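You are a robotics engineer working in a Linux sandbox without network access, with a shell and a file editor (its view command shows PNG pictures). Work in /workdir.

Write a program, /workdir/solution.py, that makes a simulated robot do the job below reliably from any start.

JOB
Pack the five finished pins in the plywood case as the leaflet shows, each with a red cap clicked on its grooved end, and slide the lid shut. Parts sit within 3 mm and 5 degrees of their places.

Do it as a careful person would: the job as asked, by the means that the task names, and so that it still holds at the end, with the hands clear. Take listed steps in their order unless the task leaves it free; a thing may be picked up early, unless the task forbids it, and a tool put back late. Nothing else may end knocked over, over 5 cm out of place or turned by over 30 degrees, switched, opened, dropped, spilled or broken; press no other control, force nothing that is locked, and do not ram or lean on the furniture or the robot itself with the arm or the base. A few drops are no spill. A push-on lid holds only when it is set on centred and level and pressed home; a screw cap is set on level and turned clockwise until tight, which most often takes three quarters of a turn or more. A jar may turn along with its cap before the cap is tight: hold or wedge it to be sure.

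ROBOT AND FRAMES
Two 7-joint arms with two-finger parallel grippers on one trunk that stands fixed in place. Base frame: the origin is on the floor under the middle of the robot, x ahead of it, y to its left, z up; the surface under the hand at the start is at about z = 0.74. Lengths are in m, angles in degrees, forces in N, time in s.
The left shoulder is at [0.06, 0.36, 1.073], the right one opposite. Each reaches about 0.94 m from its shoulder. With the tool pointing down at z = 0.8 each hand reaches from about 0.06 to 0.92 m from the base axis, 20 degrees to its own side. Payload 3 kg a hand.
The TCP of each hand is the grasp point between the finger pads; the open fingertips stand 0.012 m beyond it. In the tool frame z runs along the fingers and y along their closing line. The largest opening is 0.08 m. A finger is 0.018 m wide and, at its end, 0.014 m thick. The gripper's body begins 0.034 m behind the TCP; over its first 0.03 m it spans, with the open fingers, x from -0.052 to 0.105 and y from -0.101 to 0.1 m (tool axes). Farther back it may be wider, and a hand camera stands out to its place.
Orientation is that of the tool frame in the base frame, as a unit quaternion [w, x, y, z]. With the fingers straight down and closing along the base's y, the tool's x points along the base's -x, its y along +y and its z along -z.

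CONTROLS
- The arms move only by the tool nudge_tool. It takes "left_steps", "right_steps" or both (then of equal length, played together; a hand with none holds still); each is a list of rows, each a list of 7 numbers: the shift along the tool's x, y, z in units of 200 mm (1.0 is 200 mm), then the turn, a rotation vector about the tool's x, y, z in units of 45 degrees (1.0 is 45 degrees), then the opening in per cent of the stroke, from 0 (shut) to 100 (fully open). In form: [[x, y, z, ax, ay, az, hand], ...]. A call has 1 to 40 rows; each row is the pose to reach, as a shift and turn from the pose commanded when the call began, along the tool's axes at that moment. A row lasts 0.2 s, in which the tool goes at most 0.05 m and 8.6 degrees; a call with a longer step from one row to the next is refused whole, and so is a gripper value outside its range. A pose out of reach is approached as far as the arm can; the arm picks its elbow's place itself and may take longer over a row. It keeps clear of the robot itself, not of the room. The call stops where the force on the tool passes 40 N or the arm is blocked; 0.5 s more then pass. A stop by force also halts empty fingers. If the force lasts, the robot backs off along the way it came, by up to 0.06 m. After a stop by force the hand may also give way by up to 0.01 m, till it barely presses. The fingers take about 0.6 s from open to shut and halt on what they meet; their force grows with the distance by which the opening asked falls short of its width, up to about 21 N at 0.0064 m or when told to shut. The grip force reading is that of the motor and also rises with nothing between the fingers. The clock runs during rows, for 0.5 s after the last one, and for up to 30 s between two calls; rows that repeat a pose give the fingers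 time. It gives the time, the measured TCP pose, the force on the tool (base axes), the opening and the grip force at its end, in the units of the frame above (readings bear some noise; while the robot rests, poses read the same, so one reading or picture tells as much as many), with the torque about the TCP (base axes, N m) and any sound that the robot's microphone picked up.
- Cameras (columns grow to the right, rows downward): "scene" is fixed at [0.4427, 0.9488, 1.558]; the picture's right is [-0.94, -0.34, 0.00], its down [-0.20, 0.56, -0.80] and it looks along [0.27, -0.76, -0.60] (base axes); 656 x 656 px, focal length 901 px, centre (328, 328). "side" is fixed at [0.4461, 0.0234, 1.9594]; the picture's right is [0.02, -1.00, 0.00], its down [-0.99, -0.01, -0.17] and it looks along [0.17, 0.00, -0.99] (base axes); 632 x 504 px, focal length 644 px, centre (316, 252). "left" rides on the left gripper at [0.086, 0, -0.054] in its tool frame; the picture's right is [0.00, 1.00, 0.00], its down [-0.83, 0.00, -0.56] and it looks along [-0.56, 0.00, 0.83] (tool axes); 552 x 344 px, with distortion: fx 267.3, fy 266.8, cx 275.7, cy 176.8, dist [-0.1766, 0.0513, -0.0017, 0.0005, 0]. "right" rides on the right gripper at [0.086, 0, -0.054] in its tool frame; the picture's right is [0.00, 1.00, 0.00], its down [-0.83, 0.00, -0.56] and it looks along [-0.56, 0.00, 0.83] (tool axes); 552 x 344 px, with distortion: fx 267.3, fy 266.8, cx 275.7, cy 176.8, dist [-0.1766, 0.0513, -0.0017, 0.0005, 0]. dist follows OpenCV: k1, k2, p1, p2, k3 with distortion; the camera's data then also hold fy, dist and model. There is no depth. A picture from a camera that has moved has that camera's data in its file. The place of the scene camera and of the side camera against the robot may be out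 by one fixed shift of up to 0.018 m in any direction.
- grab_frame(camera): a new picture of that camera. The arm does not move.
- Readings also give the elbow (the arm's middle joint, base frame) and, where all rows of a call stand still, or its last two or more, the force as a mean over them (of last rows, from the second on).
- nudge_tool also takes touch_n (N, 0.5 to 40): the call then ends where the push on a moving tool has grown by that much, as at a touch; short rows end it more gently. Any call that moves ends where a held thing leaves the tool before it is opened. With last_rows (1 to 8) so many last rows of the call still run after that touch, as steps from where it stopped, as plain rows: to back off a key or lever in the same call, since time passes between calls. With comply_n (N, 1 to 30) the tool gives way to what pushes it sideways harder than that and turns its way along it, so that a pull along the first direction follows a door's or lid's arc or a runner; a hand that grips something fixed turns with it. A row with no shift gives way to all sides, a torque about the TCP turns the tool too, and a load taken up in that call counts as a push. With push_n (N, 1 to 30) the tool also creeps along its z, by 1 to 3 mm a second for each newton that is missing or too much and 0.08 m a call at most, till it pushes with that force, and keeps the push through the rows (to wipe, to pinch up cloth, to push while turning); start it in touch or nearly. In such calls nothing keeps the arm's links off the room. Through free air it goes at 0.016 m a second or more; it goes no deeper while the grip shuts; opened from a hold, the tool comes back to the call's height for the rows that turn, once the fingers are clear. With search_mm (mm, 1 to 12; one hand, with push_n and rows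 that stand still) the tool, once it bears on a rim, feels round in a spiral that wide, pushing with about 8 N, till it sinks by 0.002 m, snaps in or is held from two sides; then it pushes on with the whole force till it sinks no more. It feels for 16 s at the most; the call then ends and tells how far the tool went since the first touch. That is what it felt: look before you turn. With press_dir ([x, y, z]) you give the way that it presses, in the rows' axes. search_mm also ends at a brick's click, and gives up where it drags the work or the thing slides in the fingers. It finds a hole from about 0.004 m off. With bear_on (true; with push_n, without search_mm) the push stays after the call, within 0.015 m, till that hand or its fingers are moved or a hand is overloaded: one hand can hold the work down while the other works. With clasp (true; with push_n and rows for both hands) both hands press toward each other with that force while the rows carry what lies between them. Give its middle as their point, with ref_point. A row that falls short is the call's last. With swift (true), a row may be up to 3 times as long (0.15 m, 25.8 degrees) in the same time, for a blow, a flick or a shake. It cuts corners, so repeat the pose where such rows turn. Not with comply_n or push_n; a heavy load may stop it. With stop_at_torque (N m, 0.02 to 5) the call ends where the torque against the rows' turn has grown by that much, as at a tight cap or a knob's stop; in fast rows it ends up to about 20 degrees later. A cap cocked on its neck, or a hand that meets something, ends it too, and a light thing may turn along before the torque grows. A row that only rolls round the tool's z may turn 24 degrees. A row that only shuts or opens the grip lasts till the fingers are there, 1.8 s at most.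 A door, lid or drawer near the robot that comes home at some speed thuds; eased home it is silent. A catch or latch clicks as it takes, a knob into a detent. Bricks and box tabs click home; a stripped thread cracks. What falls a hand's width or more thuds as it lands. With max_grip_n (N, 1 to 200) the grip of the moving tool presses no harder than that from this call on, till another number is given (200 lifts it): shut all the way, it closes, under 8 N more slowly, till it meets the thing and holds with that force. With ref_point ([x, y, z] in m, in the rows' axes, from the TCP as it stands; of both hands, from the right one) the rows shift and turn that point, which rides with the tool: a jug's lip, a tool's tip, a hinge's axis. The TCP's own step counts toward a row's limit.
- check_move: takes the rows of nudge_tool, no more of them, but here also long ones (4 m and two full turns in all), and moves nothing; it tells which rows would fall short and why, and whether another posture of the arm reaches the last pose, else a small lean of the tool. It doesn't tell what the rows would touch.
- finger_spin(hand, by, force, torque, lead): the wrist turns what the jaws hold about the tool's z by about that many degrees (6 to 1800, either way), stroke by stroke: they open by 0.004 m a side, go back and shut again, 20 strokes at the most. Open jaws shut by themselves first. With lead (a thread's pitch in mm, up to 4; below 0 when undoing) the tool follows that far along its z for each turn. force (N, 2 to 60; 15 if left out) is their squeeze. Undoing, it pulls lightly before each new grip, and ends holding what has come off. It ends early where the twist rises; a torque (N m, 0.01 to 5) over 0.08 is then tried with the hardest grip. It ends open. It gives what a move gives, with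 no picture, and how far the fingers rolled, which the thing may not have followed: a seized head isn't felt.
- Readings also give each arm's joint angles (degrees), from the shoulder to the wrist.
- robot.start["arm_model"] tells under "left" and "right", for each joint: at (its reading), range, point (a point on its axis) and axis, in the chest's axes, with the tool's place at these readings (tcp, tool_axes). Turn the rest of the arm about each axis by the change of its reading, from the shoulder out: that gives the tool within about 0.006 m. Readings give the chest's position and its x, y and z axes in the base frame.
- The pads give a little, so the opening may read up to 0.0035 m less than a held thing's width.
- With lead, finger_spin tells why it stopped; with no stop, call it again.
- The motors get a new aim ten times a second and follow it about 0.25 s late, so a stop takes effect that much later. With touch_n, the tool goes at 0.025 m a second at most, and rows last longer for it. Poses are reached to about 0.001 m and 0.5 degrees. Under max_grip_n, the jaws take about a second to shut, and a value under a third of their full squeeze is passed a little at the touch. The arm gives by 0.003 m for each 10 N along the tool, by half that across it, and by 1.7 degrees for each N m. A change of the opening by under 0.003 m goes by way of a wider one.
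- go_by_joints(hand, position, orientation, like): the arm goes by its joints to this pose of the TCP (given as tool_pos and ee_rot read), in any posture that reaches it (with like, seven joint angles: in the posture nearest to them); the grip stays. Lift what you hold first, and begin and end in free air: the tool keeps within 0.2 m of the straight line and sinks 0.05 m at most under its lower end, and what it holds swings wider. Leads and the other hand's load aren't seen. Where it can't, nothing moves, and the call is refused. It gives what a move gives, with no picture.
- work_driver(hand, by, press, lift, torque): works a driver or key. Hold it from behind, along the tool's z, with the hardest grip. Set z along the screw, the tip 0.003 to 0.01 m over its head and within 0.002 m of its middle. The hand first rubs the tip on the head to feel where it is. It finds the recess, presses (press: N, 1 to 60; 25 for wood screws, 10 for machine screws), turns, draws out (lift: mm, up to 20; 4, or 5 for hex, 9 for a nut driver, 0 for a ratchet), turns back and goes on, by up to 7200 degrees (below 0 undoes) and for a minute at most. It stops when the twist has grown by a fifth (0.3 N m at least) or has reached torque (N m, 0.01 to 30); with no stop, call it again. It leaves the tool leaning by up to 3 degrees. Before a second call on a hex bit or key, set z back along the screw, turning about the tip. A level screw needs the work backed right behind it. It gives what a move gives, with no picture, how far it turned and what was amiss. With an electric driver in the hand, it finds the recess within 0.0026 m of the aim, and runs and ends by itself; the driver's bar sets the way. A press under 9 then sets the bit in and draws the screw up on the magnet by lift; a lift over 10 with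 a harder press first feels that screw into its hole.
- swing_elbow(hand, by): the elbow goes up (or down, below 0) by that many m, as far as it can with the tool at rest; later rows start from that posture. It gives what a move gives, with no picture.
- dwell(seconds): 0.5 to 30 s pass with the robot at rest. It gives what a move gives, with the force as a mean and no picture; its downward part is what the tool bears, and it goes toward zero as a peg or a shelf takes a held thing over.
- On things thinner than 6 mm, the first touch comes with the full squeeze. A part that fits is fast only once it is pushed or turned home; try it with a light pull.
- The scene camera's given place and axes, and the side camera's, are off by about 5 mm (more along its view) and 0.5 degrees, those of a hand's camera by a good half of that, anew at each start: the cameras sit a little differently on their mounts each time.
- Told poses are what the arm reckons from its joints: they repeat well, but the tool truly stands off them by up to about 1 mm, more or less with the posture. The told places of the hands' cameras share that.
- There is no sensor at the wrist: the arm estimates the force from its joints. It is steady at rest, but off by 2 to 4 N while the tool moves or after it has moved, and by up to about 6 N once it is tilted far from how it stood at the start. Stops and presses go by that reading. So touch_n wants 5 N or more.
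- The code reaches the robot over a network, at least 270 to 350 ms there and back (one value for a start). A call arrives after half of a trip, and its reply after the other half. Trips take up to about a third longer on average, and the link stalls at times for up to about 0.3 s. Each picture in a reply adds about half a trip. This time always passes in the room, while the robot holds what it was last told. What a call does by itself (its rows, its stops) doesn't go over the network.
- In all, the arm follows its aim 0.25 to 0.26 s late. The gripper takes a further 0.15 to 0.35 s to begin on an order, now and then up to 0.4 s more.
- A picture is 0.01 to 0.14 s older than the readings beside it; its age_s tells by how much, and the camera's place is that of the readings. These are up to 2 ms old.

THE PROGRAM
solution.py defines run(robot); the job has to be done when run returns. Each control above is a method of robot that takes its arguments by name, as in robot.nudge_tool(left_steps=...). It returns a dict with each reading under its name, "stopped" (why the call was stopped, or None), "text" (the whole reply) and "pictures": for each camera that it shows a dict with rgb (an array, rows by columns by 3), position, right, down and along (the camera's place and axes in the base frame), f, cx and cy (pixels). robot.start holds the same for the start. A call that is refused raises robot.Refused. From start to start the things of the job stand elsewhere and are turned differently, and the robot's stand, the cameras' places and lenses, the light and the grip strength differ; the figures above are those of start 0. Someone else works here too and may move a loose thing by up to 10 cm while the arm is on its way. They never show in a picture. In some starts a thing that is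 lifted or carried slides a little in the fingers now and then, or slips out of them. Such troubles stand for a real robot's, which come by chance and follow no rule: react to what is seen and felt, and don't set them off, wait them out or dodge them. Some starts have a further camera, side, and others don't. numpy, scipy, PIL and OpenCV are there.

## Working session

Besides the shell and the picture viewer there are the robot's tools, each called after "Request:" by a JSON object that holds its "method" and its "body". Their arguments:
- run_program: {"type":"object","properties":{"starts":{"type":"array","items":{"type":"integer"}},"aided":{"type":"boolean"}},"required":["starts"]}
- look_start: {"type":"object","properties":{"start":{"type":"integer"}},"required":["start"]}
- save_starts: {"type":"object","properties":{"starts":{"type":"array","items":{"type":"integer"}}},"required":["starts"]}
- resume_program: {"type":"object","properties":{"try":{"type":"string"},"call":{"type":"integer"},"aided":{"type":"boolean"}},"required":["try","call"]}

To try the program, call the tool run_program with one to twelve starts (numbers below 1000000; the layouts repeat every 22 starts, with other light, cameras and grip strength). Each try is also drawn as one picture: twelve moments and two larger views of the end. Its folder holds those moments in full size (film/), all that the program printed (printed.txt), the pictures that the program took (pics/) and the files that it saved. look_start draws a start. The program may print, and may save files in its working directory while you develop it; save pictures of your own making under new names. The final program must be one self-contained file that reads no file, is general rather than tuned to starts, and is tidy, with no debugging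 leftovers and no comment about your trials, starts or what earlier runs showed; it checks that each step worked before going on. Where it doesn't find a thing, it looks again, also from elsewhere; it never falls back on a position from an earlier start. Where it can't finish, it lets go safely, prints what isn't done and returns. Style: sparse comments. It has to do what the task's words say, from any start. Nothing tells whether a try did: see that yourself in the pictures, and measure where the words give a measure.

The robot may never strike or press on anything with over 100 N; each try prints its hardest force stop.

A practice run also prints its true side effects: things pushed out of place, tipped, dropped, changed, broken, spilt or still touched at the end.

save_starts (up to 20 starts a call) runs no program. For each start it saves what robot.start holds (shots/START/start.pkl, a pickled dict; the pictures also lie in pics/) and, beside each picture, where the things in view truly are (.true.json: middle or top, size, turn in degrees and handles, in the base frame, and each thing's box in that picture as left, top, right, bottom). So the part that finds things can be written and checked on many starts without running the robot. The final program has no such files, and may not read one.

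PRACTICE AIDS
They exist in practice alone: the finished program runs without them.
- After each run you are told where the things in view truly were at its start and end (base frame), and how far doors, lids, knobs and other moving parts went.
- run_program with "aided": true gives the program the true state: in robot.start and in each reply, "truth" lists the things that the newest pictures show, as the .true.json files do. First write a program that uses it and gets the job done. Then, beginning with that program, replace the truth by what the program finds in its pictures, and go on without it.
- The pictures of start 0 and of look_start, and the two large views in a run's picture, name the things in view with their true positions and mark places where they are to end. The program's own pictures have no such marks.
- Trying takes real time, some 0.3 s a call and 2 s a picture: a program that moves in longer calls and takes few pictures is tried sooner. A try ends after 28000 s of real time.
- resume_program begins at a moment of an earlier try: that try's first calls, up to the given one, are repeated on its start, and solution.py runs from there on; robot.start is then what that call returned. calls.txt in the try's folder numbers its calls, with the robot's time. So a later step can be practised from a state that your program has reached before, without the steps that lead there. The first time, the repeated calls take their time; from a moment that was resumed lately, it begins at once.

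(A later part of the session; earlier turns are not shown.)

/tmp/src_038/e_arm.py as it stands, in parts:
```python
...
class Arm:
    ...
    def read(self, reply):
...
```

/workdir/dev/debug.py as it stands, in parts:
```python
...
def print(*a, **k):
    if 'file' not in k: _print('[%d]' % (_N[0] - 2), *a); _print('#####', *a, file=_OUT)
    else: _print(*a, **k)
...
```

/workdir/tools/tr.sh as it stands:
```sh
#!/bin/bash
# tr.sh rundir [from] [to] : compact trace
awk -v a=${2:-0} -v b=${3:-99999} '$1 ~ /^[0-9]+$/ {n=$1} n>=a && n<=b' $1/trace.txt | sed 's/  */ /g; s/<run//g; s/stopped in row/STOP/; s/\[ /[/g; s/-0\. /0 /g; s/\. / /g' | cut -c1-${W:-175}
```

```bash
cd /workdir; for r in runs/039_start2* runs/038*; do grep "confirm<check_packed<shut_lid" $r/trace.txt | awk '{printf "%s ", $NF}'; done; echo; W=170 tools/tr.sh runs/039_start230 240 378 | grep -v "look_round\|LOOK\|review capped"
```

```text
0.96 1.00 0.97 0.99 0.64 0.97 1.00 1.00 1.00 0.96 0.99 0.98 0.99 0.99 0.94 0.99 0.97 0.95 
240 519.8 l draw_pin<pack_pin [700.2 151.1 89 ] yaw -230.1 [-68.9 -57.9] w 36.3 F [-0.4 0.2 1.2] q -45 70 56 110 109 38 -7 
241 521.9 l draw_pin<pack_pin [716.5 131.5 89.1] yaw -230.0 [-69 -57.8] w 36.3 F [-0.2 -0.8 2.4] q -41 72 56 106 110 36 -7 
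242 523.3 l set_jaws<close_on<draw_pin [716.5 131.7 89.3] yaw -230.0 [-69 -57.8] w 10.9 F [-0.4 -0.8 2.7] q -41 72 56 106 110 36 -7 
243 525.4 l draw_pin<pack_pin [716.9 132 125.1] yaw -230.0 [-69 -57.8] w 10.9 F [0.1 -0.7 -0.5] q -43 68 59 108 113 35 -6 
244 527.4 l rise<upright<draw_pin [716.9 132 289.2] yaw -230.0 [-69 -57.8] w 10.9 F [-1.6 -0.5 0.8] q -51 53 74 113 119 26 2 
245 531.5 l swing<upright<draw_pin [703.5 115.7 289.6] yaw -37.0 [-65.9 -1.1] w 10.9 F [-0.5 0.4 -1.8] q -31 35 48 102 53 53 -62 
246 535.6 l swing<upright<draw_pin [690.1 100 290.2] yaw -180.1 [0.1 0.2] w 10.9 F [1.8 -1 0 ] q -1 28 29 89 -14 67 -149 
247 537.9 l travel<go<hover [697.5 -48.7 118.5] yaw -180.1 [0.3 0.2] w 0.0 F [2.1 -0.3 0.3] q 17 56 24 69 -23 61 -137 thud, thud STOP 8 (left hand): the held thing left t
##### Setback: the capped pin left the fingers.
248 539.4 l set_jaws<let_go<draw_back [697.9 -47.9 118.8] yaw -180.0 [0.3 0.2] w 9.9 F [1.8 -0.5 1.4] q 17 55 24 69 -23 61 -137 
249 541.0 l let_go<draw_back [697.1 -48.3 148.5] yaw -180.0 [0.3 0.2] w 9.9 F [0.6 -0.9 -0.5] q 16 53 25 69 -22 63 -137 
250 542.7 l rise<draw_back [697.7 -48.2 224.8] yaw -180.0 [0.3 0.2] w 9.9 F [3.2 0.9 1.4] q 16 48 26 66 -21 71 -138 
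 SNAP 250 hunt capped pin
251 548.7 l travel<park<go [528.4 405 305.3] yaw -25.7 [-0.3 -0.2] w 9.9 F [1.2 -1 0.5] q -12 -12 6 136 2 56 -33 
252 551.0 l travel<park<go [499.9 479.9 309.7] yaw 0.1 [0.1 0.3] w 9.9 F [2 -0.4 1.9] q -18 -14 3 138 1 57 -16 
 STRAY capped pin [692 -48.6 770 ] found 3s
 fit hunt<account capped pin [618.7 116.4 9.3 119.1 -18.7 116.3] d [0 0 0 0 0 -0.] 0.81 
259 573.6 r travel<park<go [499.5 -479.8 311 ] yaw -0.1 [0.2 0.2] w 79.5 F [1.5 -1 -1.9] q -19 -14 4 138 1 57 -16 
 fit offset<sits<claim capped pin [617.4 -49.8 26.4 127.5 0 127 ] d [-0.5 -0.1 0.8 0.3 -0.2 0 ] 0.29 
 fit claim<hunt<account capped pin [723.8 127.6 7.8 1 0.3 0.9] d [0 -0.3 -0.2 1 0.3 0 ] 0.17 
 STRAY capped pin [691.5 92.9 770 ] found 3s
 fit hunt<account capped pin [622.1 121.7 3.3 113.8 -20.2 118.4] d [0 0 0 0 0 0.] 0.77 
 SNAP 265 capped pin 6
 SNAP 265 tackle capped pin
266 601.5 l travel<go<drag [646.7 112.1 47 ] yaw -105.0 [-0.1 0.2] w 0.0 F [1.6 -0.3 -1.3] q -6 45 30 104 -34 40 -61 
267 604.4 l drag<tackle<fetch [648.3 111.7 24.6] yaw -105.0 [-0.1 0.2] w 0.0 F [0.9 -1 0.6] q -5 48 29 103 -35 38 -61 STOP 10 (left hand): the force on the tool changed b
268 607.2 l drag<tackle<fetch [608 127.1 24.6] yaw -105.1 [-0.4 -0.3] w 0.0 F [4.1 -1.4 7.7] q -7 42 28 114 -36 32 -58 
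269 609.1 l drag<tackle<fetch [606.2 127.6 60.5] yaw -105.0 [-0.1 0.2] w 0.0 F [1.8 -0.5 0.4] q -9 38 32 115 -33 36 -60 
 SNAP 269 hunt capped pin
 STRAY capped pin [651.6 110.9 770 ] none 4s
 fit offset<sits<claim capped pin [615.8 -48.9 25.4 125.7 -1.2 127.8] d [0.2 0 -0.5 -0.7 0.9 0 ] 0.32 
 fit claim<hunt<account capped pin [723.8 127.3 8.5 0.5 -0.1 0.9] d [-0.1 0.3 0.5 0.5 -0.1 0 ] 0.18 
 STRAY capped pin [651.6 110.9 770 ] found 3s
 fit hunt<account<fetch capped pin [583.6 135.6 3.2 113.9 -20.4 118.2] d [0 0 0 0 0 -0.] 0.74 
 SNAP 281 tackle capped pin
282 653.7 l travel<park<go [497.9 479.4 310.2] yaw 0.1 [0.3 0 ] w 79.5 F [1.4 -1.1 1.6] q -55 -19 38 138 13 58 -25 
283 659.2 r travel<go<grasp [606.1 99.9 125.3] yaw 153.0 [-15.6 -39.4] w 33.8 F [0.7 -1.6 -0.8] q 26 43 25 95 -77 56 -56 
284 661.1 r travel<go<grasp [611.8 125.5 52.1] yaw 159.5 [-15.1 -41.3] w 33.8 F [2.2 -0.9 0.1] q 31 54 21 86 -82 55 -58 
 fit confirm<grasp<take capped pin [578.7 134.6 3.2 114.5 -19.5 118.8] d [0.2 1.3 -4.3 1 0 0 ] 0.68 
286 664.4 r travel<go<grasp [606.7 124.7 51.7] yaw 160.7 [-14.7 -41.8] w 33.8 F [-0.4 -1.4 0.3] q 31 54 22 87 -84 55 -58 
 fit confirm<grasp<take capped pin [579.7 134.7 3.2 114.4 -19.5 118.8] d [0 -0.3 0.9 -0.1 0 0 ] 0.64 
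288 666.7 r grasp<take<tackle [622.1 119.1 36.4] yaw 160.5 [-14.6 -41.4] w 33.8 F [0.3 -0.5 -0.3] q 30 57 21 84 -84 53 -58 
289 668.8 r grasp<take<tackle [640 113.8 16.6] yaw 160.6 [-15 -41.6] w 33.8 F [0.4 -1.7 0.4] q 31 60 20 80 -85 52 -60 
290 670.4 r set_jaws<close_on<grasp [639.8 113.8 15.6] yaw 160.6 [-15 -41.6] w 11.4 F [1 -1.5 1.9] q 31 61 20 80 -85 52 -59 
291 672.3 r lift<take<tackle [639.6 114 55.6] yaw 160.6 [-15 -41.6] w 11.4 F [2.7 -0.5 -3.6] q 30 56 21 83 -82 53 -62 
292 676.6 r travel<go<put_down [596.1 306.3 39.9] yaw 225.2 [29.8 -29.9] w 11.4 F [1 -0.8 -1 ] q 30 78 32 56 -81 18 -126 
293 679.0 r put_down<fetch<pack_pin [596.4 306.7 19.1] yaw 225.1 [29.8 -29.6] w 11.4 F [0.1 -1 0.7] q 32 82 32 53 -81 18 -127 
294 680.3 r set_jaws<let_go<put_down [596.4 306.5 17.8] yaw 225.1 [29.8 -29.6] w 21.3 F [0.8 -1.3 0.5] q 32 82 32 53 -81 18 -127 
295 682.2 r let_go<put_down<fetch [577.8 287.3 48.1] yaw 224.9 [29.7 -29.6] w 21.3 F [0.6 -0.7 -0.6] q 28 71 31 67 -89 17 -116 
 SNAP 295 tackle capped pin
296 688.7 r travel<park<go [524.5 -240.2 299.4] yaw 70.0 [8.5 -10 ] w 21.3 F [0.5 -0.8 -1.1] q -111 25 125 143 -22 42 -41 
297 692.2 r travel<park<go [501.1 -480.8 310 ] yaw 0.5 [0.3 0.1] w 21.3 F [-1.2 -0.4 -0.1] q -139 24 127 136 -22 60 1 
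298 697.4 r swing<park<go [499.6 -479.4 309.8] yaw 0.1 [0 -0.] w 21.3 F [0.8 -1.4 -1.3] q -7 -14 -8 138 -2 57 -14 
299 703.0 l travel<go<grasp [604 313 66.1] yaw -135.3 [-0.7 0 ] w 34.2 F [0.8 -0.6 1.6] q -35 34 38 125 -38 33 -105 
 fit confirm<grasp<take capped pin [554.3 260.2 8.5 -100.8 -41.8 -100.8] d [0 2.8 1.9 0 0 0 ] 0.78 
301 705.4 l grasp<take<tackle [605.6 312.7 43.6] yaw -134.8 [0 -0.1] w 34.2 F [1.3 -0.1 1.5] q -32 36 34 124 -40 31 -102 
302 707.5 l grasp<take<tackle [606.7 313.6 15.4] yaw -134.8 [0 -0.1] w 34.2 F [1.9 -0.9 1.1] q -31 40 32 122 -44 29 -100 
303 709.0 l set_jaws<close_on<grasp [606.7 313.7 15.6] yaw -134.8 [0 -0.1] w 10.9 F [1.7 -0.8 1 ] q -31 40 32 122 -44 29 -100 
304 710.8 l lift<take<tackle [606.9 313.7 55.6] yaw -134.8 [0 -0.1] w 10.9 F [2 -1.3 -0.2] q -34 35 36 124 -40 32 -103 
305 714.5 l travel<go<hover [690.8 -50.2 99.1] yaw -180.3 [0.1 0.5] w 10.9 F [1.6 0.2 -1.1] q 6 62 42 69 -42 64 -129 
 fit check_load<hover<pack_pin capped pin [616.6 -50.1 92 126.9 -0.5 127.6] d [-0.9 -0.3 0.1 0 0.7 0 ] 0.86 
 fit confirm<hover<pack_pin case [691.6 -50.2 0 0 0 -0.2] d [-0.6 0.1 0 0 0 0.1] 0.88 
307 719.3 l pack_pin [690.2 -50.3 73.6] yaw -180.3 [0.1 0.5] w 10.9 F [0.7 -0.2 -1.3] q 6 65 42 68 -44 62 -129 
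308 720.8 l settle<pack_pin [691.4 -50.4 73.5] yaw -180.3 [-0.2 0.9] w 10.9 F [1.3 0.5 -0.9] q 6 66 43 68 -43 63 -129 
309 723.2 l pack_pin [691.9 -50.5 35.5] yaw -180.3 [0.1 0.5] w 10.9 F [2.6 -0.7 0.2] q 8 69 41 66 -44 60 -129 
310 724.8 l set_jaws<let_go<pack_pin [691.9 -50.5 35.5] yaw -180.3 [0.1 0.5] w 14.7 F [2.3 -1 0.9] q 8 69 41 66 -44 60 -129 
311 726.8 l let_go<pack_pin [692 -50.5 100.6] yaw -180.3 [0.1 0.5] w 14.7 F [2.3 0.5 -0.5] q 6 63 43 68 -42 64 -130 
 fit confirm<check_packed<pack_pin case [691.7 -50.1 0 0 0 -0.2] d [0.1 0 0 0 0 0 ] 0.91 
 SNAP 312 black comb 7
313 733.8 l travel<go<grasp [817.3 256.8 67.5] yaw -70.2 [-0.1 -0.2] w 31.8 F [1 -1.7 -0.4] q -7 62 24 65 -25 58 -52 
 fit confirm<grasp<take black comb [824.5 240.1 0 0 0 19.5] d [-1 -0.3 0 0 0 -0.1] 0.85 
315 736.3 l grasp<take<tackle [818 255.1 46.8] yaw -70.7 [-0.1 0.5] w 31.8 F [1.8 -0.4 -0.9] q -6 65 23 62 -25 58 -53 
316 738.7 l grasp<take<tackle [820.2 254.8 19.8] yaw -70.3 [-0.1 -0.1] w 31.8 F [1.4 -0.2 0.8] q -6 68 22 60 -25 56 -52 
317 740.2 l set_jaws<close_on<grasp [820 254.7 19.3] yaw -70.4 [-0.1 -0.1] w 11.0 F [1.7 -0.6 0.8] q -6 68 22 60 -25 56 -52 
318 741.9 l lift<take<tackle [819.6 254.8 58.9] yaw -70.4 [-0.1 -0.1] w 11.0 F [1.2 -0.3 0.4] q -7 64 25 63 -26 58 -52 
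319 745.3 l travel<go<hover [729.4 -34.7 101.6] yaw -90.3 [0.2 0 ] w 11.0 F [2.9 0 -0.8] q 15 63 28 59 -28 64 -49 
 fit check_load<hover<pack_comb black comb [730.8 -50.1 83.6 -0.7 0 -0.1] d [0.2 -0.3 -0.3 0 -1 -0.2] 0.80 
 fit confirm<hover<pack_comb case [692.2 -50.1 0 0 0 -0.3] d [0.5 0.1 0 0 0 -0.1] 0.91 
321 748.2 l lower_comb<pack_comb [728.9 -35.4 91.3] yaw -90.3 [-6.9 0.1] w 11.0 F [0.4 -0.3 0.7] q 9 63 33 65 -28 57 -50 
322 749.7 l lower_comb<pack_comb [731 -35.6 82.7] yaw -90.9 [-6.9 0 ] w 11.0 F [0.9 -0.7 0.8] q 9 64 33 64 -28 56 -51 
323 753.9 l lower_comb<pack_comb [730.7 -29.4 51.5] yaw -90.3 [-6.4 -0.4] w 11.0 F [0 -2.1 0.8] q 10 66 31 64 -29 54 -50 STOP 15 (left hand): the force on the tool change
324 755.4 l lower_comb<pack_comb [733.4 -25.5 53 ] yaw -90.6 [-7.4 0.3] w 11.0 F [0.3 -2.7 -0.9] q 9 67 32 64 -28 54 -52 
325 757.3 l lower_comb<pack_comb [734.9 -26.2 51.6] yaw -90.5 [-6.6 0.2] w 11.0 F [1.7 -1.8 1.9] q 10 67 31 62 -28 55 -51 STOP 4 (left hand): the force on the tool change
326 758.8 l lower_comb<pack_comb [727.9 -24.7 52.5] yaw -90.6 [-7.1 -0.2] w 11.0 F [5.1 0.4 1 ] q 8 65 32 66 -28 52 -51 
327 760.4 l lower_comb<pack_comb [728.9 -25.8 51.8] yaw -90.6 [-6.9 0.3] w 11.0 F [-1.3 4.5 14.3] q 9 66 32 65 -28 54 -51 
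328 763.0 l set_jaws<let_go<pack_comb [728.8 -25.8 52 ] yaw -90.5 [-6.8 0.2] w 19.0 F [2.8 -0.7 1.7] q 9 66 32 65 -28 53 -51 
329 765.0 l let_go<pack_comb [727.5 -19.2 102.6] yaw -90.5 [-6.8 0.2] w 19.0 F [2.6 -0.2 0 ] q 7 60 33 69 -27 56 -51 
330 766.0 l let_go<pack_comb [729 -19.1 112.2] yaw -90.5 [-6.8 0.2] w 19.0 F [2.1 0 0.2] q 7 59 33 69 -26 57 -51 
331 770.1 l pack_comb [709.9 -49.9 135.2] yaw -0.6 [-0.2 -0.2] w 19.0 F [1.5 0.2 0.6] q 23 55 15 65 -14 62 38 
 fit confirm<check_packed<pack_comb case [694.4 -41.6 0 0 0 0.9] d [2.2 8.4 0 0 0 1.3] 0.83 
 fit offset<sits<review black comb [732.5 -41.5 31.4 -4.1 0 0.9] d [0 0.2 4.3 -4.1 0 0 ] 0.80 
##### Setback: not all is in its place after the black comb was let go.
333 772.9 l set_jaws<let_go<draw_back [709.9 -49.9 135.2] yaw -0.6 [-0.2 -0.2] w 19.0 F [1.7 0.2 0.3] q 23 55 15 65 -14 62 38 
334 774.6 l let_go<draw_back [709.6 -49.9 165.1] yaw -0.6 [-0.2 -0.2] w 19.0 F [1.3 0.9 -0.5] q 23 52 15 65 -13 64 37 
335 776.2 l rise<draw_back [710.1 -50 225 ] yaw -0.6 [-0.2 -0.2] w 19.0 F [0.4 -1.6 0.3] q 23 49 16 61 -12 71 37 
 SNAP 335 hunt black comb
336 780.9 l travel<park<go [498.7 478.9 312.1] yaw 0.1 [0.1 0.3] w 19.0 F [1.9 -0.3 0.4] q -14 -15 -1 138 0 57 -15 
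 STRAY black comb [732.4 -41 770 ] found 5s
 fit hunt<account black comb [728.5 -42.1 35.3 -6 -0.6 -0.4] d [0 0 0 0 0 -0.] 0.79 
 fit offset<sits<claim black comb [729.9 -41.6 33 -4.2 0 0.9] d [-0.1 -0.9 6 -4.2 0 0.2] 0.65 
 STRAY black comb [728.5 -41.2 770 ] found 5s
 fit hunt<account black comb [728.3 -41.3 35.3 -6 -0.5 -0.4] d [0 0 0 0 0 -0.] 0.85 
 SNAP 348 black comb 7
 SNAP 348 tackle black comb
349 828.7 r travel<park<go [500.9 -481.2 310.4] yaw 0.0 [0.1 0.3] w 80.0 F [1.4 0.7 -0.4] q -30 -14 14 137 4 57 -19 
350 832.9 l travel<go<grasp [729.1 -17.9 102 ] yaw -90.3 [-6 -0.6] w 32.0 F [1.7 -0.7 0.5] q 16 56 18 70 -13 53 -57 
 fit confirm<grasp<take black comb [729.5 -41.3 35.3 -6 -0.6 -0.3] d [1.2 0.1 0 0 0 0.1] 0.81 
352 835.3 l grasp<take<tackle [727.3 -20.8 80.3] yaw -90.3 [-6 -0.6] w 32.0 F [1.1 -0.2 0.7] q 17 58 18 69 -13 51 -56 
353 837.3 l grasp<take<tackle [730 -22.8 52.5] yaw -90.3 [-6 -0.6] w 32.0 F [0.7 0.2 0.8] q 18 62 17 67 -13 50 -56 
354 838.8 l set_jaws<close_on<grasp [729.8 -23.2 52.8] yaw -90.2 [-6.2 -0.5] w 11.0 F [0.5 0.3 0.9] q 17 62 18 66 -13 50 -57 
355 840.5 l lift<take<tackle [730 -23 92.5] yaw -90.2 [-6.2 -0.5] w 11.0 F [1.3 0.3 0 ] q 17 58 18 68 -12 53 -57 
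356 842.3 l travel<go<hover [729.3 -24 101.5] yaw -89.4 [-0.1 -0.1] w 11.0 F [0.5 -0.4 1.7] q 20 59 15 63 -15 60 -53 
 fit check_load<hover<pack_comb black comb [731 -41.6 83.1 -0.6 -0.1 1.1] d [-1.7 -0.3 0.2 0 -0.6 -0.5] 0.82 
 fit confirm<hover<pack_comb case [693.9 -42.5 0 0 0 0.9] d [1.9 -2 0 0 0 0.1] 0.90 
358 845.3 l lower_comb<pack_comb [730.3 -25.6 92.4] yaw -89.4 [-7.1 0.1] w 11.0 F [0.8 -0.2 1.1] q 16 58 19 67 -12 53 -56 
359 846.9 l lower_comb<pack_comb [732.3 -25.1 81.7] yaw -89.4 [-7.2 -0.6] w 11.0 F [1.6 -0.4 1.3] q 17 59 18 67 -12 52 -56 
360 851.0 l lower_comb<pack_comb [732.5 -19.9 56.2] yaw -89.8 [-6.8 0.2] w 11.0 F [1.4 -3.1 2.5] q 17 62 18 66 -12 51 -57 STOP 15 (left hand): the force on the tool chang
361 852.4 l lower_comb<pack_comb [735.5 -14.1 57.2] yaw -89.8 [-7.5 0.2] w 11.0 F [1.1 -0.4 0.2] q 16 62 18 66 -12 51 -58 
362 854.5 l lower_comb<pack_comb [736.2 -15.8 56.1] yaw -89.5 [-7.1 -0.3] w 11.0 F [1.4 -2 1 ] q 16 62 18 66 -12 51 -57 STOP 5 (left hand): the force on the tool changed 
363 856.0 l lower_comb<pack_comb [728.7 -14.5 57 ] yaw -89.1 [-7.2 0 ] w 11.0 F [3.6 0.8 -0.3] q 16 60 18 69 -12 49 -57 
364 857.8 l lower_comb<pack_comb [730.1 -14.8 46.8] yaw -90.0 [-8.2 -0.2] w 11.0 F [-1 3 7.4] q 15 61 19 69 -12 48 -58 
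365 860.4 l set_jaws<let_go<pack_comb [730 -14.7 46.8] yaw -90.0 [-8.3 -0.2] w 19.0 F [0.7 -1.3 0.9] q 15 61 19 69 -12 48 -58 
366 862.5 l let_go<pack_comb [728.1 -7.8 103.5] yaw -90.0 [-7.1 0 ] w 19.0 F [1.5 -1.4 0.6] q 14 55 19 72 -12 52 -58 
367 866.6 l pack_comb [712.7 -42.5 134.7] yaw 0.7 [-0.3 -0.1] w 19.0 F [2.2 -0.5 -0.9] q 31 53 1 66 -1 61 33 
 fit confirm<check_packed<pack_comb case [693.5 -32.2 0 0 0 0.4] d [-0.2 10.3 0 0 0 -0.5] 0.85 
 fit offset<sits<review black comb [731.5 -32.3 26.2 0 0 0.4] d [0 -0.3 -0.8 0 0 0 ] 0.88 
 SNAP 368 black comb 8
369 874.5 l travel<go<rake [885.4 309.6 91.9] yaw -157.6 [16.4 -38.8] w 79.5 F [2.5 -0.8 1.6] q 5 58 -3 74 -58 18 -102 
 fit confirm<rake<tackle black comb [937.7 241 0 0 0 2.1] d [-0.8 -0.7 0 0 0 -0.1] 0.94 
372 877.6 l rake<tackle<fetch [932.6 309 46.2] yaw -157.9 [15.4 -38.8] w 79.5 F [2.6 -0.4 0.9] q 2 77 3 48 -51 24 -115 
373 879.5 l rake<tackle<fetch [934.5 307.8 26.4] yaw -158.0 [15.6 -39.2] w 79.5 F [3.1 -1.6 1.8] q 2 82 3 42 -50 25 -116 
374 882.2 l rake<tackle<fetch [899.5 307 25.4] yaw -158.0 [16 -38.9] w 79.5 F [4.4 -1.2 1.6] q 5 70 -4 62 -57 17 -103 
375 884.8 l rake<tackle<fetch [854.9 305.8 95.1] yaw -157.6 [16.4 -38.8] w 79.5 F [2.9 -0.2 2.4] q 8 53 -8 83 -62 14 -95 
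 fit confirm<rake<tackle black comb [913.7 239 0 0 0 16.5] d [-1.3 -0.7 0 0 0 -3.9] 0.75 
377 887.8 l travel<go<rake [868.5 269.8 89.3] yaw -163.6 [11.6 -40.1] w 79.5 F [2.3 -1.8 1 ] q 7 56 -4 78 -61 13 -101 
```

```bash
cd /workdir; W=170 tools/tr.sh runs/039_start230 0 30 | grep "case \[" | head -12; for r in runs/039_start2* runs/038*; do echo -n "${r: -3}:"; awk '/check_load<hover<pack_comb black/{if(c)printf " %d",c; c=0} / l lower_comb/{c++; if($0~/stopped/)printf "!"} END{printf " %d\n",c}' $r/trace.txt; done | tr '\n' ';'; echo; W=170 tools/tr.sh runs/039_start222 70 92 | grep -v "look_round\|LOOK\|review capped";  W=170 tools/tr.sh runs/039_start225 98 118 | grep -v "look_round\|LOOK\|review capped"
```

```text
 fit find<calibrate<account case [790.3 -33.1 0 0 0 -0.4] d [-1.7 2.9 0 0 0 -0.4] 0.89 
 fit calibrate<calibrate<account case [791.8 -34.9 -3.6 0 0.1 -0.5] d [1.5 -1.8 -3.6 0 0.1 -0.1] 0.91 
 fit calibrate<calibrate<account case [790 -32.3 -3.8 0.2 0.1 -0.5] d [-0.3 0.8 -3.8 0.2 0.1 -0.1] 0.94 
 fit calibrate<calibrate<account case [791.5 -30.1 -4.4 0.1 -0.1 -0.5] d [1.2 3 -4.4 0.1 -0.1 -0.1] 0.94 
 fit find<calibrate<account case [790.4 -32.9 0 0 0 -0.5] d [-1.6 -0.9 0 0 0 -0.5] 0.92 
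 fit find<calibrate<account case [622.9 -202.1 0 0 0 -4.6] d [3.3 -3.2 0 0 0 -0.6] 0.27 
 fit calibrate<calibrate<account case [792.2 -31.8 -3.9 0 0 -0.6] d [1.8 1.1 -3.9 0 0 0 ] 0.94 
 fit calibrate<calibrate<account case [792.6 -29.6 -3.9 0.1 -0.1 -0.6] d [2.2 3.3 -3.9 0.1 -0.1 0 ] 0.95 
 fit calibrate<calibrate<account case [790.8 -28.8 -4 0.2 -0.1 -0.6] d [0.4 4.1 -4 0.2 -0.1 0 ] 0.94 
 fit confirm<grasp<bring_case case [788.5 -47.2 0 0 0 -0.4] d [-2.4 -16.7 0 0 0 0.2] 0.38 
 fit find<confirm<grasp case [723.8 -28.3 0 0 0 -0.5] d [-1.2 -3.8 0 0 0 -0.5] 0.76 
 fit confirm<grasp<bring_case case [723.7 -46.7 0 0 0 -0.4] d [0 -18.4 0 0 0 0 ] 0.99 
220: 3!! 7;221: 3 3;222: 3!! 7;223: 3! 7;224: 3 3;225: 3 3;226: 3 7;227: 3!! 7;228: 3! 7;229: 3 5;230:!! 7!! 7!! 7;231: 3!! 7;102: 3! 7;103: 3!! 7;104: 3!! 7;106: 3!!! 7;107: 3!! 7;109: 3 3;
 70 168.5 l grasp<take<tackle [559 198.9 17 ] yaw -15.2 [-0.3 0.4] w 38.1 F [-1.6 1.2 2.2] q 2 32 13 129 -19 20 16 
 71 169.9 l set_jaws<close_on<grasp [559 198.9 17.1] yaw -15.2 [-0.5 -0.1] w 16.0 F [-0.4 1.2 0.2] q 2 32 13 130 -19 20 16 
 72 171.7 l lift<take<tackle [559 199.3 56.7] yaw -15.2 [-0.5 -0.1] w 16.0 F [-0.5 2.7 0.8] q 0 26 16 131 -16 24 14 
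 73 175.1 l travel<go<hover [755.1 338.6 199.7] yaw -22.7 [0.3 -0.1] w 16.0 F [-1 0 -1.1] q -12 34 17 90 -12 57 -14 
 fit check_load<hover<cap_pin cap [754.9 338.4 182.9 0.3 0 -7.7] d [0.3 -0.1 -0.5 0 0 0 ] 0.99 
 fit confirm<hover<cap_pin block [742.4 250.6 0 0 0 -7.5] d [0 0.3 0 0 0 0.2] 0.94 
 fit cap_pin<pack_pin pin [754.2 340 8 -0.3 -0.7 -7.5] d [0 0.2 0 -0.3 -0.8 0 ] 0.88 
 75 177.5 l cap_pin<pack_pin [752.7 341.2 179.5] yaw -22.7 [-0.2 0 ] w 16.0 F [2.5 0.6 0.3] q -12 36 17 92 -12 55 -14 
 76 179.2 l cap_pin<pack_pin [753.6 340.7 173.5] yaw -22.7 [0 -0.1] w 16.0 F [0.1 1 0.8] q -12 36 16 92 -12 54 -14 STOP 4 (left hand): the force on the tool changed by as
##### Setback: the cap did not click.
 77 181.0 l lift<draw_back [752.8 340.7 214 ] yaw -22.3 [0 0.2] w 16.0 F [-0.2 -0.1 -0.2] q -12 33 17 90 -11 58 -15 
 78 182.4 l rise<draw_back [752.6 341 224.9] yaw -22.3 [-0.1 0.2] w 16.0 F [0.1 1.1 -1.5] q -12 32 17 90 -10 60 -15 
 79 187.1 l travel<go<put_down [755.7 419.5 36.7] yaw -104.8 [0.1 -0.2] w 16.0 F [-0.5 2.2 0.9] q -24 52 23 88 -26 44 -95 
 80 189.1 l put_down<empty_hands [755.3 420.5 17 ] yaw -105.3 [0.1 -0.2] w 16.0 F [-0.3 2.2 2.5] q -24 55 22 87 -27 43 -95 
 81 190.8 l set_jaws<let_go<put_down [755.4 420.6 16 ] yaw -105.3 [0.2 0.1] w 26.2 F [0.8 0.8 0.4] q -23 55 22 87 -27 44 -95 
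 82 192.6 l let_go<put_down<empty_hands [755.4 419.8 56.7] yaw -105.3 [0.2 0.1] w 26.2 F [-0.1 0.6 -1.4] q -24 50 24 89 -26 46 -96 
 SNAP 82 capped pin 2
 83 198.4 l travel<go<grasp [573.5 328.5 66.9] yaw -15.2 [-0.3 0 ] w 38.1 F [-0.3 0.9 -0.5] q -17 24 18 133 -17 25 0 
 fit confirm<grasp<take cap [575.5 327 0 0 0 0 ] d [1.2 -0.4 0 0 0 0 ] 0.99 
 85 200.4 l grasp<take<tackle [575.2 327.2 44.7] yaw -14.8 [0.1 0 ] w 38.1 F [0.5 1 -0.4] q -15 27 16 132 -19 22 3 
 86 202.4 l grasp<take<tackle [575.3 326.7 17 ] yaw -14.8 [0.1 0 ] w 38.1 F [0.9 -0.1 -0.6] q -12 32 13 131 -21 20 4 
 87 203.8 l set_jaws<close_on<grasp [575.2 326.7 17.1] yaw -15.2 [0.1 0 ] w 16.3 F [0.7 1.1 -0.6] q -13 32 13 131 -22 20 4 
 88 205.6 l lift<take<tackle [574.9 326.6 56.9] yaw -15.2 [0.1 0 ] w 16.3 F [-0.4 0.6 0.7] q -15 26 17 133 -18 24 2 
 89 208.8 l travel<go<hover [754.7 340.5 199.5] yaw -22.3 [0.1 0 ] w 16.0 F [0.5 0.6 0.8] q -16 35 22 90 -15 57 -12 
 fit check_load<hover<cap_pin cap [755 340.1 183.5 0.1 -0.1 -7.3] d [0.3 0 -0.9 0 0 0 ] 0.98 
 fit confirm<hover<cap_pin block [742.7 250.3 0 0 0 -7.6] d [0.3 -0.3 0 0 0 0 ] 0.94 
 fit cap_pin<pack_pin pin [754.6 339.8 8 0 0.4 -7.6] d [0.1 0.3 0 0 0.4 0 ] 0.89 
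 91 211.2 l cap_pin<pack_pin [755.3 340 179.1] yaw -22.8 [0.1 0 ] w 16.0 F [-0.5 2.3 -0.9] q -16 37 21 91 -16 55 -12 
 92 212.6 l settle<cap_pin<pack_pin [756.2 339.7 178.8] yaw -22.4 [-0.3 0.1] w 16.0 F [0.2 1.2 -0.2] q -16 37 21 90 -15 55 -12 
 98 229.3 l swing<upright<draw_pin [690.6 99.8 290.5] yaw -180.2 [0.1 0 ] w 11.3 F [0.2 0 -1.2] q -9 31 40 88 -21 68 -146 
 99 232.0 l travel<go<hover [669.7 12.6 102.1] yaw -162.2 [17.2 5.4] w 11.3 F [-0.7 -0.9 -1.7] q 15 56 27 70 -34 76 -114 
 fit check_load<hover<pack_pin capped pin [591.1 -11.4 95.6 -112.3 0.4 -106.6] d [1.6 -0.1 -0.1 0 -0.1 0.2] 0.85 
 fit confirm<hover<pack_pin case [681.2 -46.5 0 0 0 17.7] d [-1.1 -1.5 0 0 0 0.1] 0.93 
101 237.1 l pack_pin [668.8 12 75 ] yaw -162.2 [17.2 5.5] w 11.3 F [0.9 -1.1 -0.2] q 15 58 26 70 -35 74 -114 
102 238.5 l settle<pack_pin [667.8 9.9 75.1] yaw -162.2 [17.2 5.5] w 11.3 F [-0.3 -0.8 -0.6] q 16 58 26 70 -35 74 -114 
103 241.3 l pack_pin [668.2 10.9 38.3] yaw -162.2 [16.7 5.1] w 11.3 F [-0.4 -0.6 1.1] q 16 61 25 70 -36 71 -113 STOP 8 (left hand): the force on the tool changed by as mu
##### Setback: the hand met something on the way into the case.
104 243.1 l lift<draw_back [667.8 10.3 78.2] yaw -162.1 [16.7 5 ] w 11.3 F [-0.1 -0.1 -1.7] q 15 57 26 71 -35 73 -114 
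105 245.1 l rise<draw_back [668.5 10.1 225 ] yaw -162.1 [16.7 5 ] w 11.3 F [-0.2 0.1 -0.8] q 15 46 29 68 -30 86 -117 
106 251.0 l travel<go<put_down [618.8 187.7 217.5] yaw -6.9 [0.7 0.9] w 11.3 F [-0.3 -0.6 -1.3] q 8 15 10 117 -4 50 13 
107 253.4 l travel<go<put_down [616.7 194.8 35.5] yaw -0.1 [0 -0.1] w 11.3 F [0.7 0.6 -1.6] q 10 34 6 119 -7 27 21 
108 255.5 l put_down<empty_hands [616.1 194.5 16.3] yaw -0.1 [0 -0.] w 11.3 F [-0.3 0.3 0.7] q 11 37 5 118 -8 25 22 
109 257.2 l set_jaws<let_go<put_down [616.1 194.5 15.3] yaw 0.5 [0 -0.] w 21.4 F [0.5 0.1 0.3] q 11 37 5 118 -7 25 22 
110 259.3 l let_go<put_down<empty_hands [615.9 195 55.3] yaw 0.5 [0 -0.] w 21.4 F [-0.3 0.6 -0.2] q 10 32 6 120 -6 29 21 
 SNAP 110 capped pin 2
 SNAP 110 tackle capped pin
111 262.4 l travel<go<grasp [621.7 194.6 65.6] yaw -0.3 [-0.1 -0.1] w 34.3 F [-0.4 0.4 -0.4] q 8 31 8 119 -8 30 21 
 fit confirm<grasp<take capped pin [697 195.2 8.7 0.1 -90.1 0.1] d [0 0.1 -0.5 0.2 0 0 ] 0.79 
113 264.9 l grasp<take<tackle [621.1 194.9 43.9] yaw 0.1 [-0.1 -0.1] w 34.3 F [0.8 0.2 -0.2] q 9 34 7 118 -8 28 22 
114 267.0 l grasp<take<tackle [622.4 195.7 15.2] yaw 0.0 [0.5 0 ] w 34.3 F [-0.9 -0.1 1.4] q 10 38 6 117 -9 26 23 
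115 268.7 l set_jaws<close_on<grasp [622.5 195.7 15.5] yaw 0.0 [0.5 0 ] w 11.3 F [-0.6 -0.1 0.5] q 10 38 6 117 -9 26 23 
116 270.6 l lift<take<tackle [622.5 195.3 55.3] yaw 0.1 [0.5 0 ] w 11.3 F [0.3 0 -2 ] q 9 32 7 118 -8 30 22 
117 276.9 l travel<go<hover [659.8 18 217.9] yaw -155.2 [16 5.3] w 11.3 F [-1 -1.4 -1.9] q 13 44 28 73 -29 83 -110 
118 278.9 l travel<go<hover [662 8 102.] yaw -162.4 [17.2 5.6] w 11.3 F [-1 -1.7 -1.6] q 16 54 26 72 -33 75 -114 
```

```bash
cd /workdir; W=170 tools/tr.sh runs/039_start224 163 200 | grep -v "look_round\|LOOK"; W=170 tools/tr.sh runs/039_start228 0 400 | grep "review capped" | tail -7
```

```text
163 377.3 l travel<go<grasp [602.8 163.4 66.8] yaw 45.2 [-1.4 1.4] w 34.1 F [0.5 0.3 -1 ] q 27 30 -7 120 11 31 57 
 fit confirm<grasp<take capped pin [657.7 221.8 6 34 -82.8 35.4] d [0 3.4 -1 -0.2 0 0 ] 0.76 
165 379.8 l grasp<take<tackle [600.1 164.5 43.8] yaw 44.6 [-1.7 1.8] w 34.1 F [1.3 -1 -0.7] q 26 33 -6 120 12 29 56 
166 381.8 l grasp<take<tackle [599.3 164.2 16.3] yaw 44.6 [-1.7 1.8] w 34.1 F [1 0 0.1] q 26 36 -5 119 12 26 55 
167 383.3 l set_jaws<close_on<grasp [599.4 164.2 16.5] yaw 44.6 [-1.7 1.8] w 11.0 F [1.4 -0.3 0.1] q 26 36 -5 119 12 26 55 
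168 385.2 l lift<take<tackle [599.7 163.9 56.4] yaw 44.6 [-1.7 1.8] w 11.0 F [0.8 0.8 -2 ] q 27 31 -7 120 11 30 56 
169 391.5 l travel<go<hover [666.2 -34.4 217.8] yaw -111.8 [-13.2 -1.3] w 11.0 F [-0.3 0 -1.4] q 15 35 20 91 -1 48 -81 
170 395.2 l travel<go<hover [690.2 -112.3 101.4] yaw -174.0 [-18 -2.] w 11.0 F [-2 0.2 -4.4] q 15 58 28 73 -13 42 -136 
 fit check_load<hover<pack_pin capped pin [607.4 -122.3 94.6 119.3 25.4 120.3] d [0.1 0.5 0.7 -0.1 -0.5 0.1] 0.81 
 fit confirm<hover<pack_pin case [678.6 -54.7 0 0 0 6.5] d [-0.3 0 0 0 0 0 ] 0.88 
172 400.2 l pack_pin [692.8 -112.7 76.1] yaw -173.5 [-17.7 -2.6] w 11.0 F [0.9 0.5 -1.6] q 16 61 27 72 -14 40 -136 
173 401.7 l settle<pack_pin [691.6 -111.1 75.6] yaw -173.5 [-17.7 -2.5] w 11.0 F [1.3 0.2 -1.1] q 16 61 27 72 -14 39 -136 
174 403.1 l settle<pack_pin [690.8 -111.3 76.2] yaw -172.9 [-17.9 -2.4] w 11.0 F [1.5 0.2 -1.5] q 16 61 27 73 -14 40 -136 
175 405.6 l pack_pin [691.2 -111.7 38.5] yaw -173.4 [-17.8 -2.6] w 11.0 F [2.4 -2.7 2.9] q 17 65 26 70 -14 38 -136 
176 408.1 l set_jaws<let_go<pack_pin [691.1 -111.8 38.2] yaw -173.4 [-17.6 -2.4] w 15.0 F [1.6 0 0 ] q 17 65 26 70 -14 38 -136 
177 410.1 l let_go<pack_pin [687.6 -91.2 99 ] yaw -173.4 [-17.7 -2.5] w 15.0 F [1.3 0.7 -1.3] q 13 56 28 79 -14 39 -136 
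 fit confirm<check_packed<pack_pin case [678.7 -54.7 0 0 0 6.4] d [0.1 0.1 0 0 0 0 ] 0.84 
 fit offset<sits<review capped pin [597.5 0.1 26.2 -123.3 -7.5 -124.1] d [0.1 -0.1 1.4 0.5 0.3 0 ] 0.63 
 fit offset<sits<review capped pin [608.7 -125.9 27.2 -124.2 -6.9 -123.8] d [0.5 -1 -1.5 -0.1 -0.2 0 ] 0.90 
##### Setback: not all is in its place after the capped pin was let go.
179 412.8 l set_jaws<let_go<draw_back [687.7 -91.2 99 ] yaw -173.4 [-17.6 -2.4] w 15.0 F [1.1 0.9 -1.4] q 13 56 28 79 -14 39 -136 
180 414.5 l let_go<draw_back [687 -81.9 127.8] yaw -173.4 [-17.6 -2.4] w 15.0 F [0.8 0.4 -0.1] q 11 52 30 81 -13 40 -136 
181 416.3 l rise<draw_back [687 -82.8 225.4] yaw -173.4 [-17.6 -2.4] w 15.0 F [-0.9 0 -1.5] q 9 44 32 80 -11 49 -136 
 SNAP 181 hunt capped pin
 STRAY capped pin [672 9 770.] found 4s
 fit hunt<account capped pin [594.1 1.3 26.8 -123.7 -7 -124.1] d [0 0 0 0 0 0.] 0.74 
 fit offset<sits<claim capped pin [594 1.4 27.7 -124.2 -6.9 -123.9] d [1 -1.4 -2 -0.2 -0.1 0 ] 0.82 
 fit offset<sits<review capped pin [608.7 -126.1 27.1 -123.9 -7.1 -123.9] d [0.5 -1.3 -1.9 0 0 0 ] 0.82 
 fit offset<sits<review capped pin [594 1.4 27.7 -124.2 -6.9 -123.9] d [1 -1.4 -2 -0.2 -0.1 0 ] 0.82 
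 SNAP 194 capped pin 4
195 461.2 l travel<go<grasp [555.9 293.1 67 ] yaw -15.2 [0.1 -0.2] w 37.6 F [0.1 -0.1 -0.6] q 8 21 0 137 0 22 -8 
 fit confirm<grasp<take cap [557.4 294 0 0 0 0 ] d [2.2 0.5 0 0 0 0 ] 1.00 
197 463.3 l grasp<take<tackle [558.3 293.6 44.8] yaw -14.7 [-0.2 0.1] w 37.6 F [2.4 -1.2 -1.2] q 8 25 0 136 1 20 -8 
198 465.3 l grasp<take<tackle [557.2 293.9 16.8] yaw -15.2 [0.1 -0.1] w 37.6 F [1.2 -0.6 -0.7] q 8 29 0 135 0 16 -8 
199 466.8 l set_jaws<close_on<grasp [557.1 293.9 16.9] yaw -15.2 [0.1 -0.1] w 16.1 F [0.9 -0.6 -0.5] q 8 29 0 135 0 16 -8 
200 468.4 l lift<take<tackle [557 294 57.7] yaw -15.2 [0.1 -0.1] w 16.1 F [0 -0.8 -0.5] q 8 23 0 136 0 21 -8 
 fit offset<sits<review capped pin [601.1 -66.2 26.8 -124.3 -6.2 -124.4] d [0.4 -0.9 -1.9 -0.1 0.1 0 ] 0.89 
 fit offset<sits<review capped pin [594.8 2 26.7 -124.2 -7 -123.8] d [0 -0.7 -1.3 0 -0.2 0 ] 0.94 
 fit offset<sits<review capped pin [608.7 -125.6 26.7 -124.2 -6.8 -123.9] d [0 -0.1 -1.9 -0.2 -0.2 0 ] 0.94 
 fit offset<sits<review capped pin [597.8 -29.8 26.4 -124.1 -6.9 -123.9] d [-0.2 -0.6 -1.9 -0.1 -0.1 0 ] 0.90 
 fit offset<sits<review capped pin [606.1 -93.7 26.5 -124.1 -6.9 -123.9] d [-0.2 -0.3 -0.9 -0.1 -0.1 0 ] 0.89 
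 fit offset<sits<review capped pin [601.6 -61.9 26.7 -124.2 -6.9 -123.8] d [-0.1 -0.4 -1.8 -0.1 -0.2 0 ] 0.90 
 fit offset<sits<review capped pin [599.2 -54.9 26.5 -123.9 -7.3 -123.7] d [-0.1 0.6 -0.8 -0.1 -0.1 0 ] 0.82 
```

```bash
cd /workdir; cat > tools/comb_stat.py <<'EOF'
import re,sys,numpy as np
num=lambda s:[float(x) for x in re.findall(r'-?\d+\.?\d*',s)]
for r in sys.argv[1:]:
    L=open(r+'/trace.txt').read().split('\n'); out=None
    for l in L:
        br=re.findall(r'\[([^\]]*)\]',l)
        if 'check_load<hover<pack_comb black' in l: comb=num(br[0]); d=num(br[1]); out=''
        elif out is not None and 'confirm<hover<pack_comb' in l:
            c=num(br[0]); a=np.radians(c[5]); R=np.array([[np.cos(a),np.sin(a)],[-np.sin(a),np.cos(a)]])
            slot=38*np.sign((R@(np.array(comb[:2])-c[:2]))[0]); out='%s %s y%3.0f q1=%s g[%.1f %.1f %.1f] '%(r[-3:],'far ' if slot>0 else 'near',c[5],'',d[0],d[1],d[5])
        elif out is not None and ' l lower_comb' in l:
            p=num(br[0]); q=R@(np.array(p[:2])-c[:2]); out+='(%.1f %.0f %.0f%s)'%(q[0]-slot,q[1],p[2],'!' if 'stopped' in l else '')
        elif out is not None and 'confirm<check_packed<pack_comb' in l: out+=' case %s'%np.array(num(br[1]))[[0,1,5]]; print(out); out=None
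        elif out is not None and '#####' in l: print(out,l); out=None
EOF
python3 tools/comb_stat.py runs/039_start2* runs/038* | sed 's/q1= //'
```

```text
220 far  y  6 g[-1.9 -0.2 -0.1] (-1.3 18 92)(0.2 17 82)(0.7 24 47) case [1.6 5.5 0.3]
220 near y  6 g[-1.0 -0.3 0.0] (-1.3 16 92)(-0.3 16 81)(0.8 23 52!)(3.8 26 53)(4.7 25 52!)(-2.8 26 53)(-2.3 26 46) case [-1.7  8.9 -0.1]
221 far  y  6 g[-0.6 0.2 0.2] (1.1 17 91)(-0.3 16 82)(0.4 21 47) case [-0.2  3.8  0.4]
221 near y  6 g[0.9 0.3 0.2] (0.5 15 92)(-0.1 14 82)(-0.1 21 47) case [-0.8  4.  -0.5]
222 far  y  6 g[1.1 0.2 -0.0] (0.4 15 93)(0.2 14 81)(0.4 20 48) case [0.1 3.2 0.7]
222 near y  7 g[0.5 0.4 0.1] (-0.2 16 92)(-0.1 14 82)(0.3 21 51)(1.7 22 51)(4.0 22 51!)(-1.7 24 52)(-1.8 24 52!) case [-1.   7.5  0.6]
223 far  y  6 g[-0.6 0.5 0.3] (0.8 16 92)(-0.4 16 82)(-0.2 22 47) case [0.4 4.1 0.8]
223 near y  7 g[-0.9 0.9 0.2] (-0.4 16 92)(-0.7 16 82)(-0.8 22 51!)(2.1 25 52)(3.4 25 52)(-1.2 25 50)(-1.4 25 45) case [-2.  9. -1.]
224 far  y  6 g[1.5 0.7 0.0] (0.9 14 92)(-0.8 13 82)(0.2 21 47) case [0.1 4.5 0.9]
224 near y  7 g[-0.1 0.6 0.0] (0.5 15 91)(0.4 15 81)(-0.6 21 47) case [-0.6  4.  -0.3]
225 far  y 18 g[1.0 -0.0 0.2] (0.3 16 92)(0.1 14 81)(0.4 21 46) case [0.1 3.6 0.6]
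225 near y 19 g[2.0 -0.1 -0.0] (-0.1 15 92)(0.7 13 82)(0.3 20 47) case [-0.8  3.2 -0.6]
226 far  y -0 g[-0.5 0.5 0.5] (0.4 15 93)(-0.8 16 82)(0.2 22 47) case [1.  5.1 0.9]
226 near y  1 g[-1.5 0.5 0.4] (0.3 16 92)(-0.3 16 82)(0.4 23 51)(2.2 24 50)(2.5 24 50)(1.3 27 51)(0.8 27 50) case [-2.4 10.2 -1. ]
227 far  y  6 g[-0.4 0.9 -0.0] (-0.5 15 93)(-1.0 16 82)(0.1 22 46) case [1.  4.8 0.7]
227 near y  7 g[-0.5 1.0 0.1] (-1.0 15 93)(-0.6 16 81)(-0.5 22 52!)(2.0 25 53)(2.9 25 52!)(-3.5 26 54)(-3.3 25 45) case [-2.3  9.3  0.2]
228 far  y  6 g[-0.2 0.8 0.6] (0.1 16 91)(-0.8 15 81)(-0.1 22 48) case [-0.1  4.4  0.7]
228 near y  6 g[1.1 0.8 0.3] (0.3 15 91)(-0.7 14 81)(-0.5 19 50)(3.0 22 50)(3.4 24 50!)(-3.0 25 52)(-2.8 25 46) case [-2.9  9.5  0.3]
229 far  y  0 g[1.7 0.3 -0.2] (0.2 15 91)(0.0 14 81)(0.7 19 48) case [0.8 2.5 0.5]
229 near y  1 g[1.5 0.4 -0.1] (0.3 15 92)(-0.7 14 82)(0.7 19 51)(2.3 21 51)(4.7 24 45) case [ 4.   7.  -0.3]
230 far  y -0 g[0.2 -0.3 -0.2] (-1.4 15 91)(0.7 15 83)(0.4 21 52!)(3.1 25 53)(4.6 24 52!)(-2.4 26 52)(-1.4 24 52) case [2.2 8.4 1.3]
230 far  y  1 g[-1.7 -0.3 -0.5] (-1.3 16 92)(0.7 17 82)(1.0 22 56!)(4.0 28 57)(4.7 26 56!)(-2.8 27 57)(-1.4 27 47) case [-0.2 10.3 -0.5]
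230 near y  0 g[-0.6 -0.3 -0.1] (-1.5 16 93)(0.9 16 83)(0.9 23 54!)(2.9 25 56)(3.9 25 54!)(-1.9 26 55)(-2.0 25 49) case [-1.1  8.6 -0.7]
231 far  y  6 g[0.3 1.3 -0.1] (-0.9 14 91)(-1.0 15 82)(-0.3 21 47) case [0.6 5.7 0.8]
231 near y  7 g[-1.1 1.6 0.2] (-1.2 15 90)(-1.4 16 81)(-1.2 21 52!)(2.2 27 53)(3.6 26 52!)(-4.6 26 53)(-4.4 27 46) case [-3.4 10.8  0. ]
102 far  y-24 g[0.6 0.7 0.1] (0.3 15 93)(-0.6 14 82)(1.0 22 49) case [-0.1  4.4  0.7]
102 near y-23 g[-0.3 0.6 0.0] (0.4 16 92)(-0.6 16 81)(0.4 21 51!)(2.7 25 53)(3.1 25 51)(-1.0 25 51)(-2.3 25 46) case [-3.   7.9 -0.5]
103 far  y 17 g[-0.1 -0.4 0.2] (-0.0 15 91)(0.4 15 82)(0.6 22 47) case [1.7 4.2 0.4]
103 near y 18 g[0.5 -0.4 0.1] (-0.4 15 92)(0.7 14 82)(1.2 21 53!)(3.1 24 54)(3.6 23 52!)(-1.3 25 54)(-2.1 24 51) case [-1.2  7.6 -0.1]
104 far  y-23 g[-0.6 0.7 0.1] (0.4 15 92)(-1.2 15 82)(0.5 22 48) case [1.2 5.1 0.7]
104 near y-23 g[-1.2 0.7 0.1] (0.2 16 91)(-0.5 16 82)(0.5 23 52!)(1.7 25 54)(3.4 26 52!)(-3.9 27 53)(-3.1 27 47) case [-3.5 10.5  0.1]
106 far  y-12 g[-2.2 1.2 -0.0] (-0.4 16 92)(-1.8 17 82)(-0.1 24 48) case [1.1 6.1 0.8]
106 near y-11 g[-1.2 1.1 0.2] (-0.7 15 92)(-1.0 16 81)(0.2 23 52!)(1.2 25 52)(2.1 25 52!)(-3.6 26 53)(-3.6 26 50!) case [-2.9 10.1 -0.3]
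107 far  y  6 g[1.3 -0.1 0.2] (0.6 15 91)(0.1 14 82)(0.9 21 47) case [0.5 3.4 0.7]
107 near y  7 g[0.4 -0.1 0.0] (0.8 16 92)(-0.4 14 82)(1.3 22 54!)(2.7 23 54)(4.3 23 54!)(-2.9 25 55)(-1.9 24 48) case [-2.1  8.2  0.6]
109 far  y  7 g[0.3 0.1 0.2] (1.2 15 93)(-0.1 15 82)(0.2 22 46) case [0.5 5.6 0.9]
109 near y  8 g[1.2 0.3 -0.1] (0.5 14 91)(-0.1 14 82)(-0.1 20 46) case [-0.3  4.3 -0.5]
```

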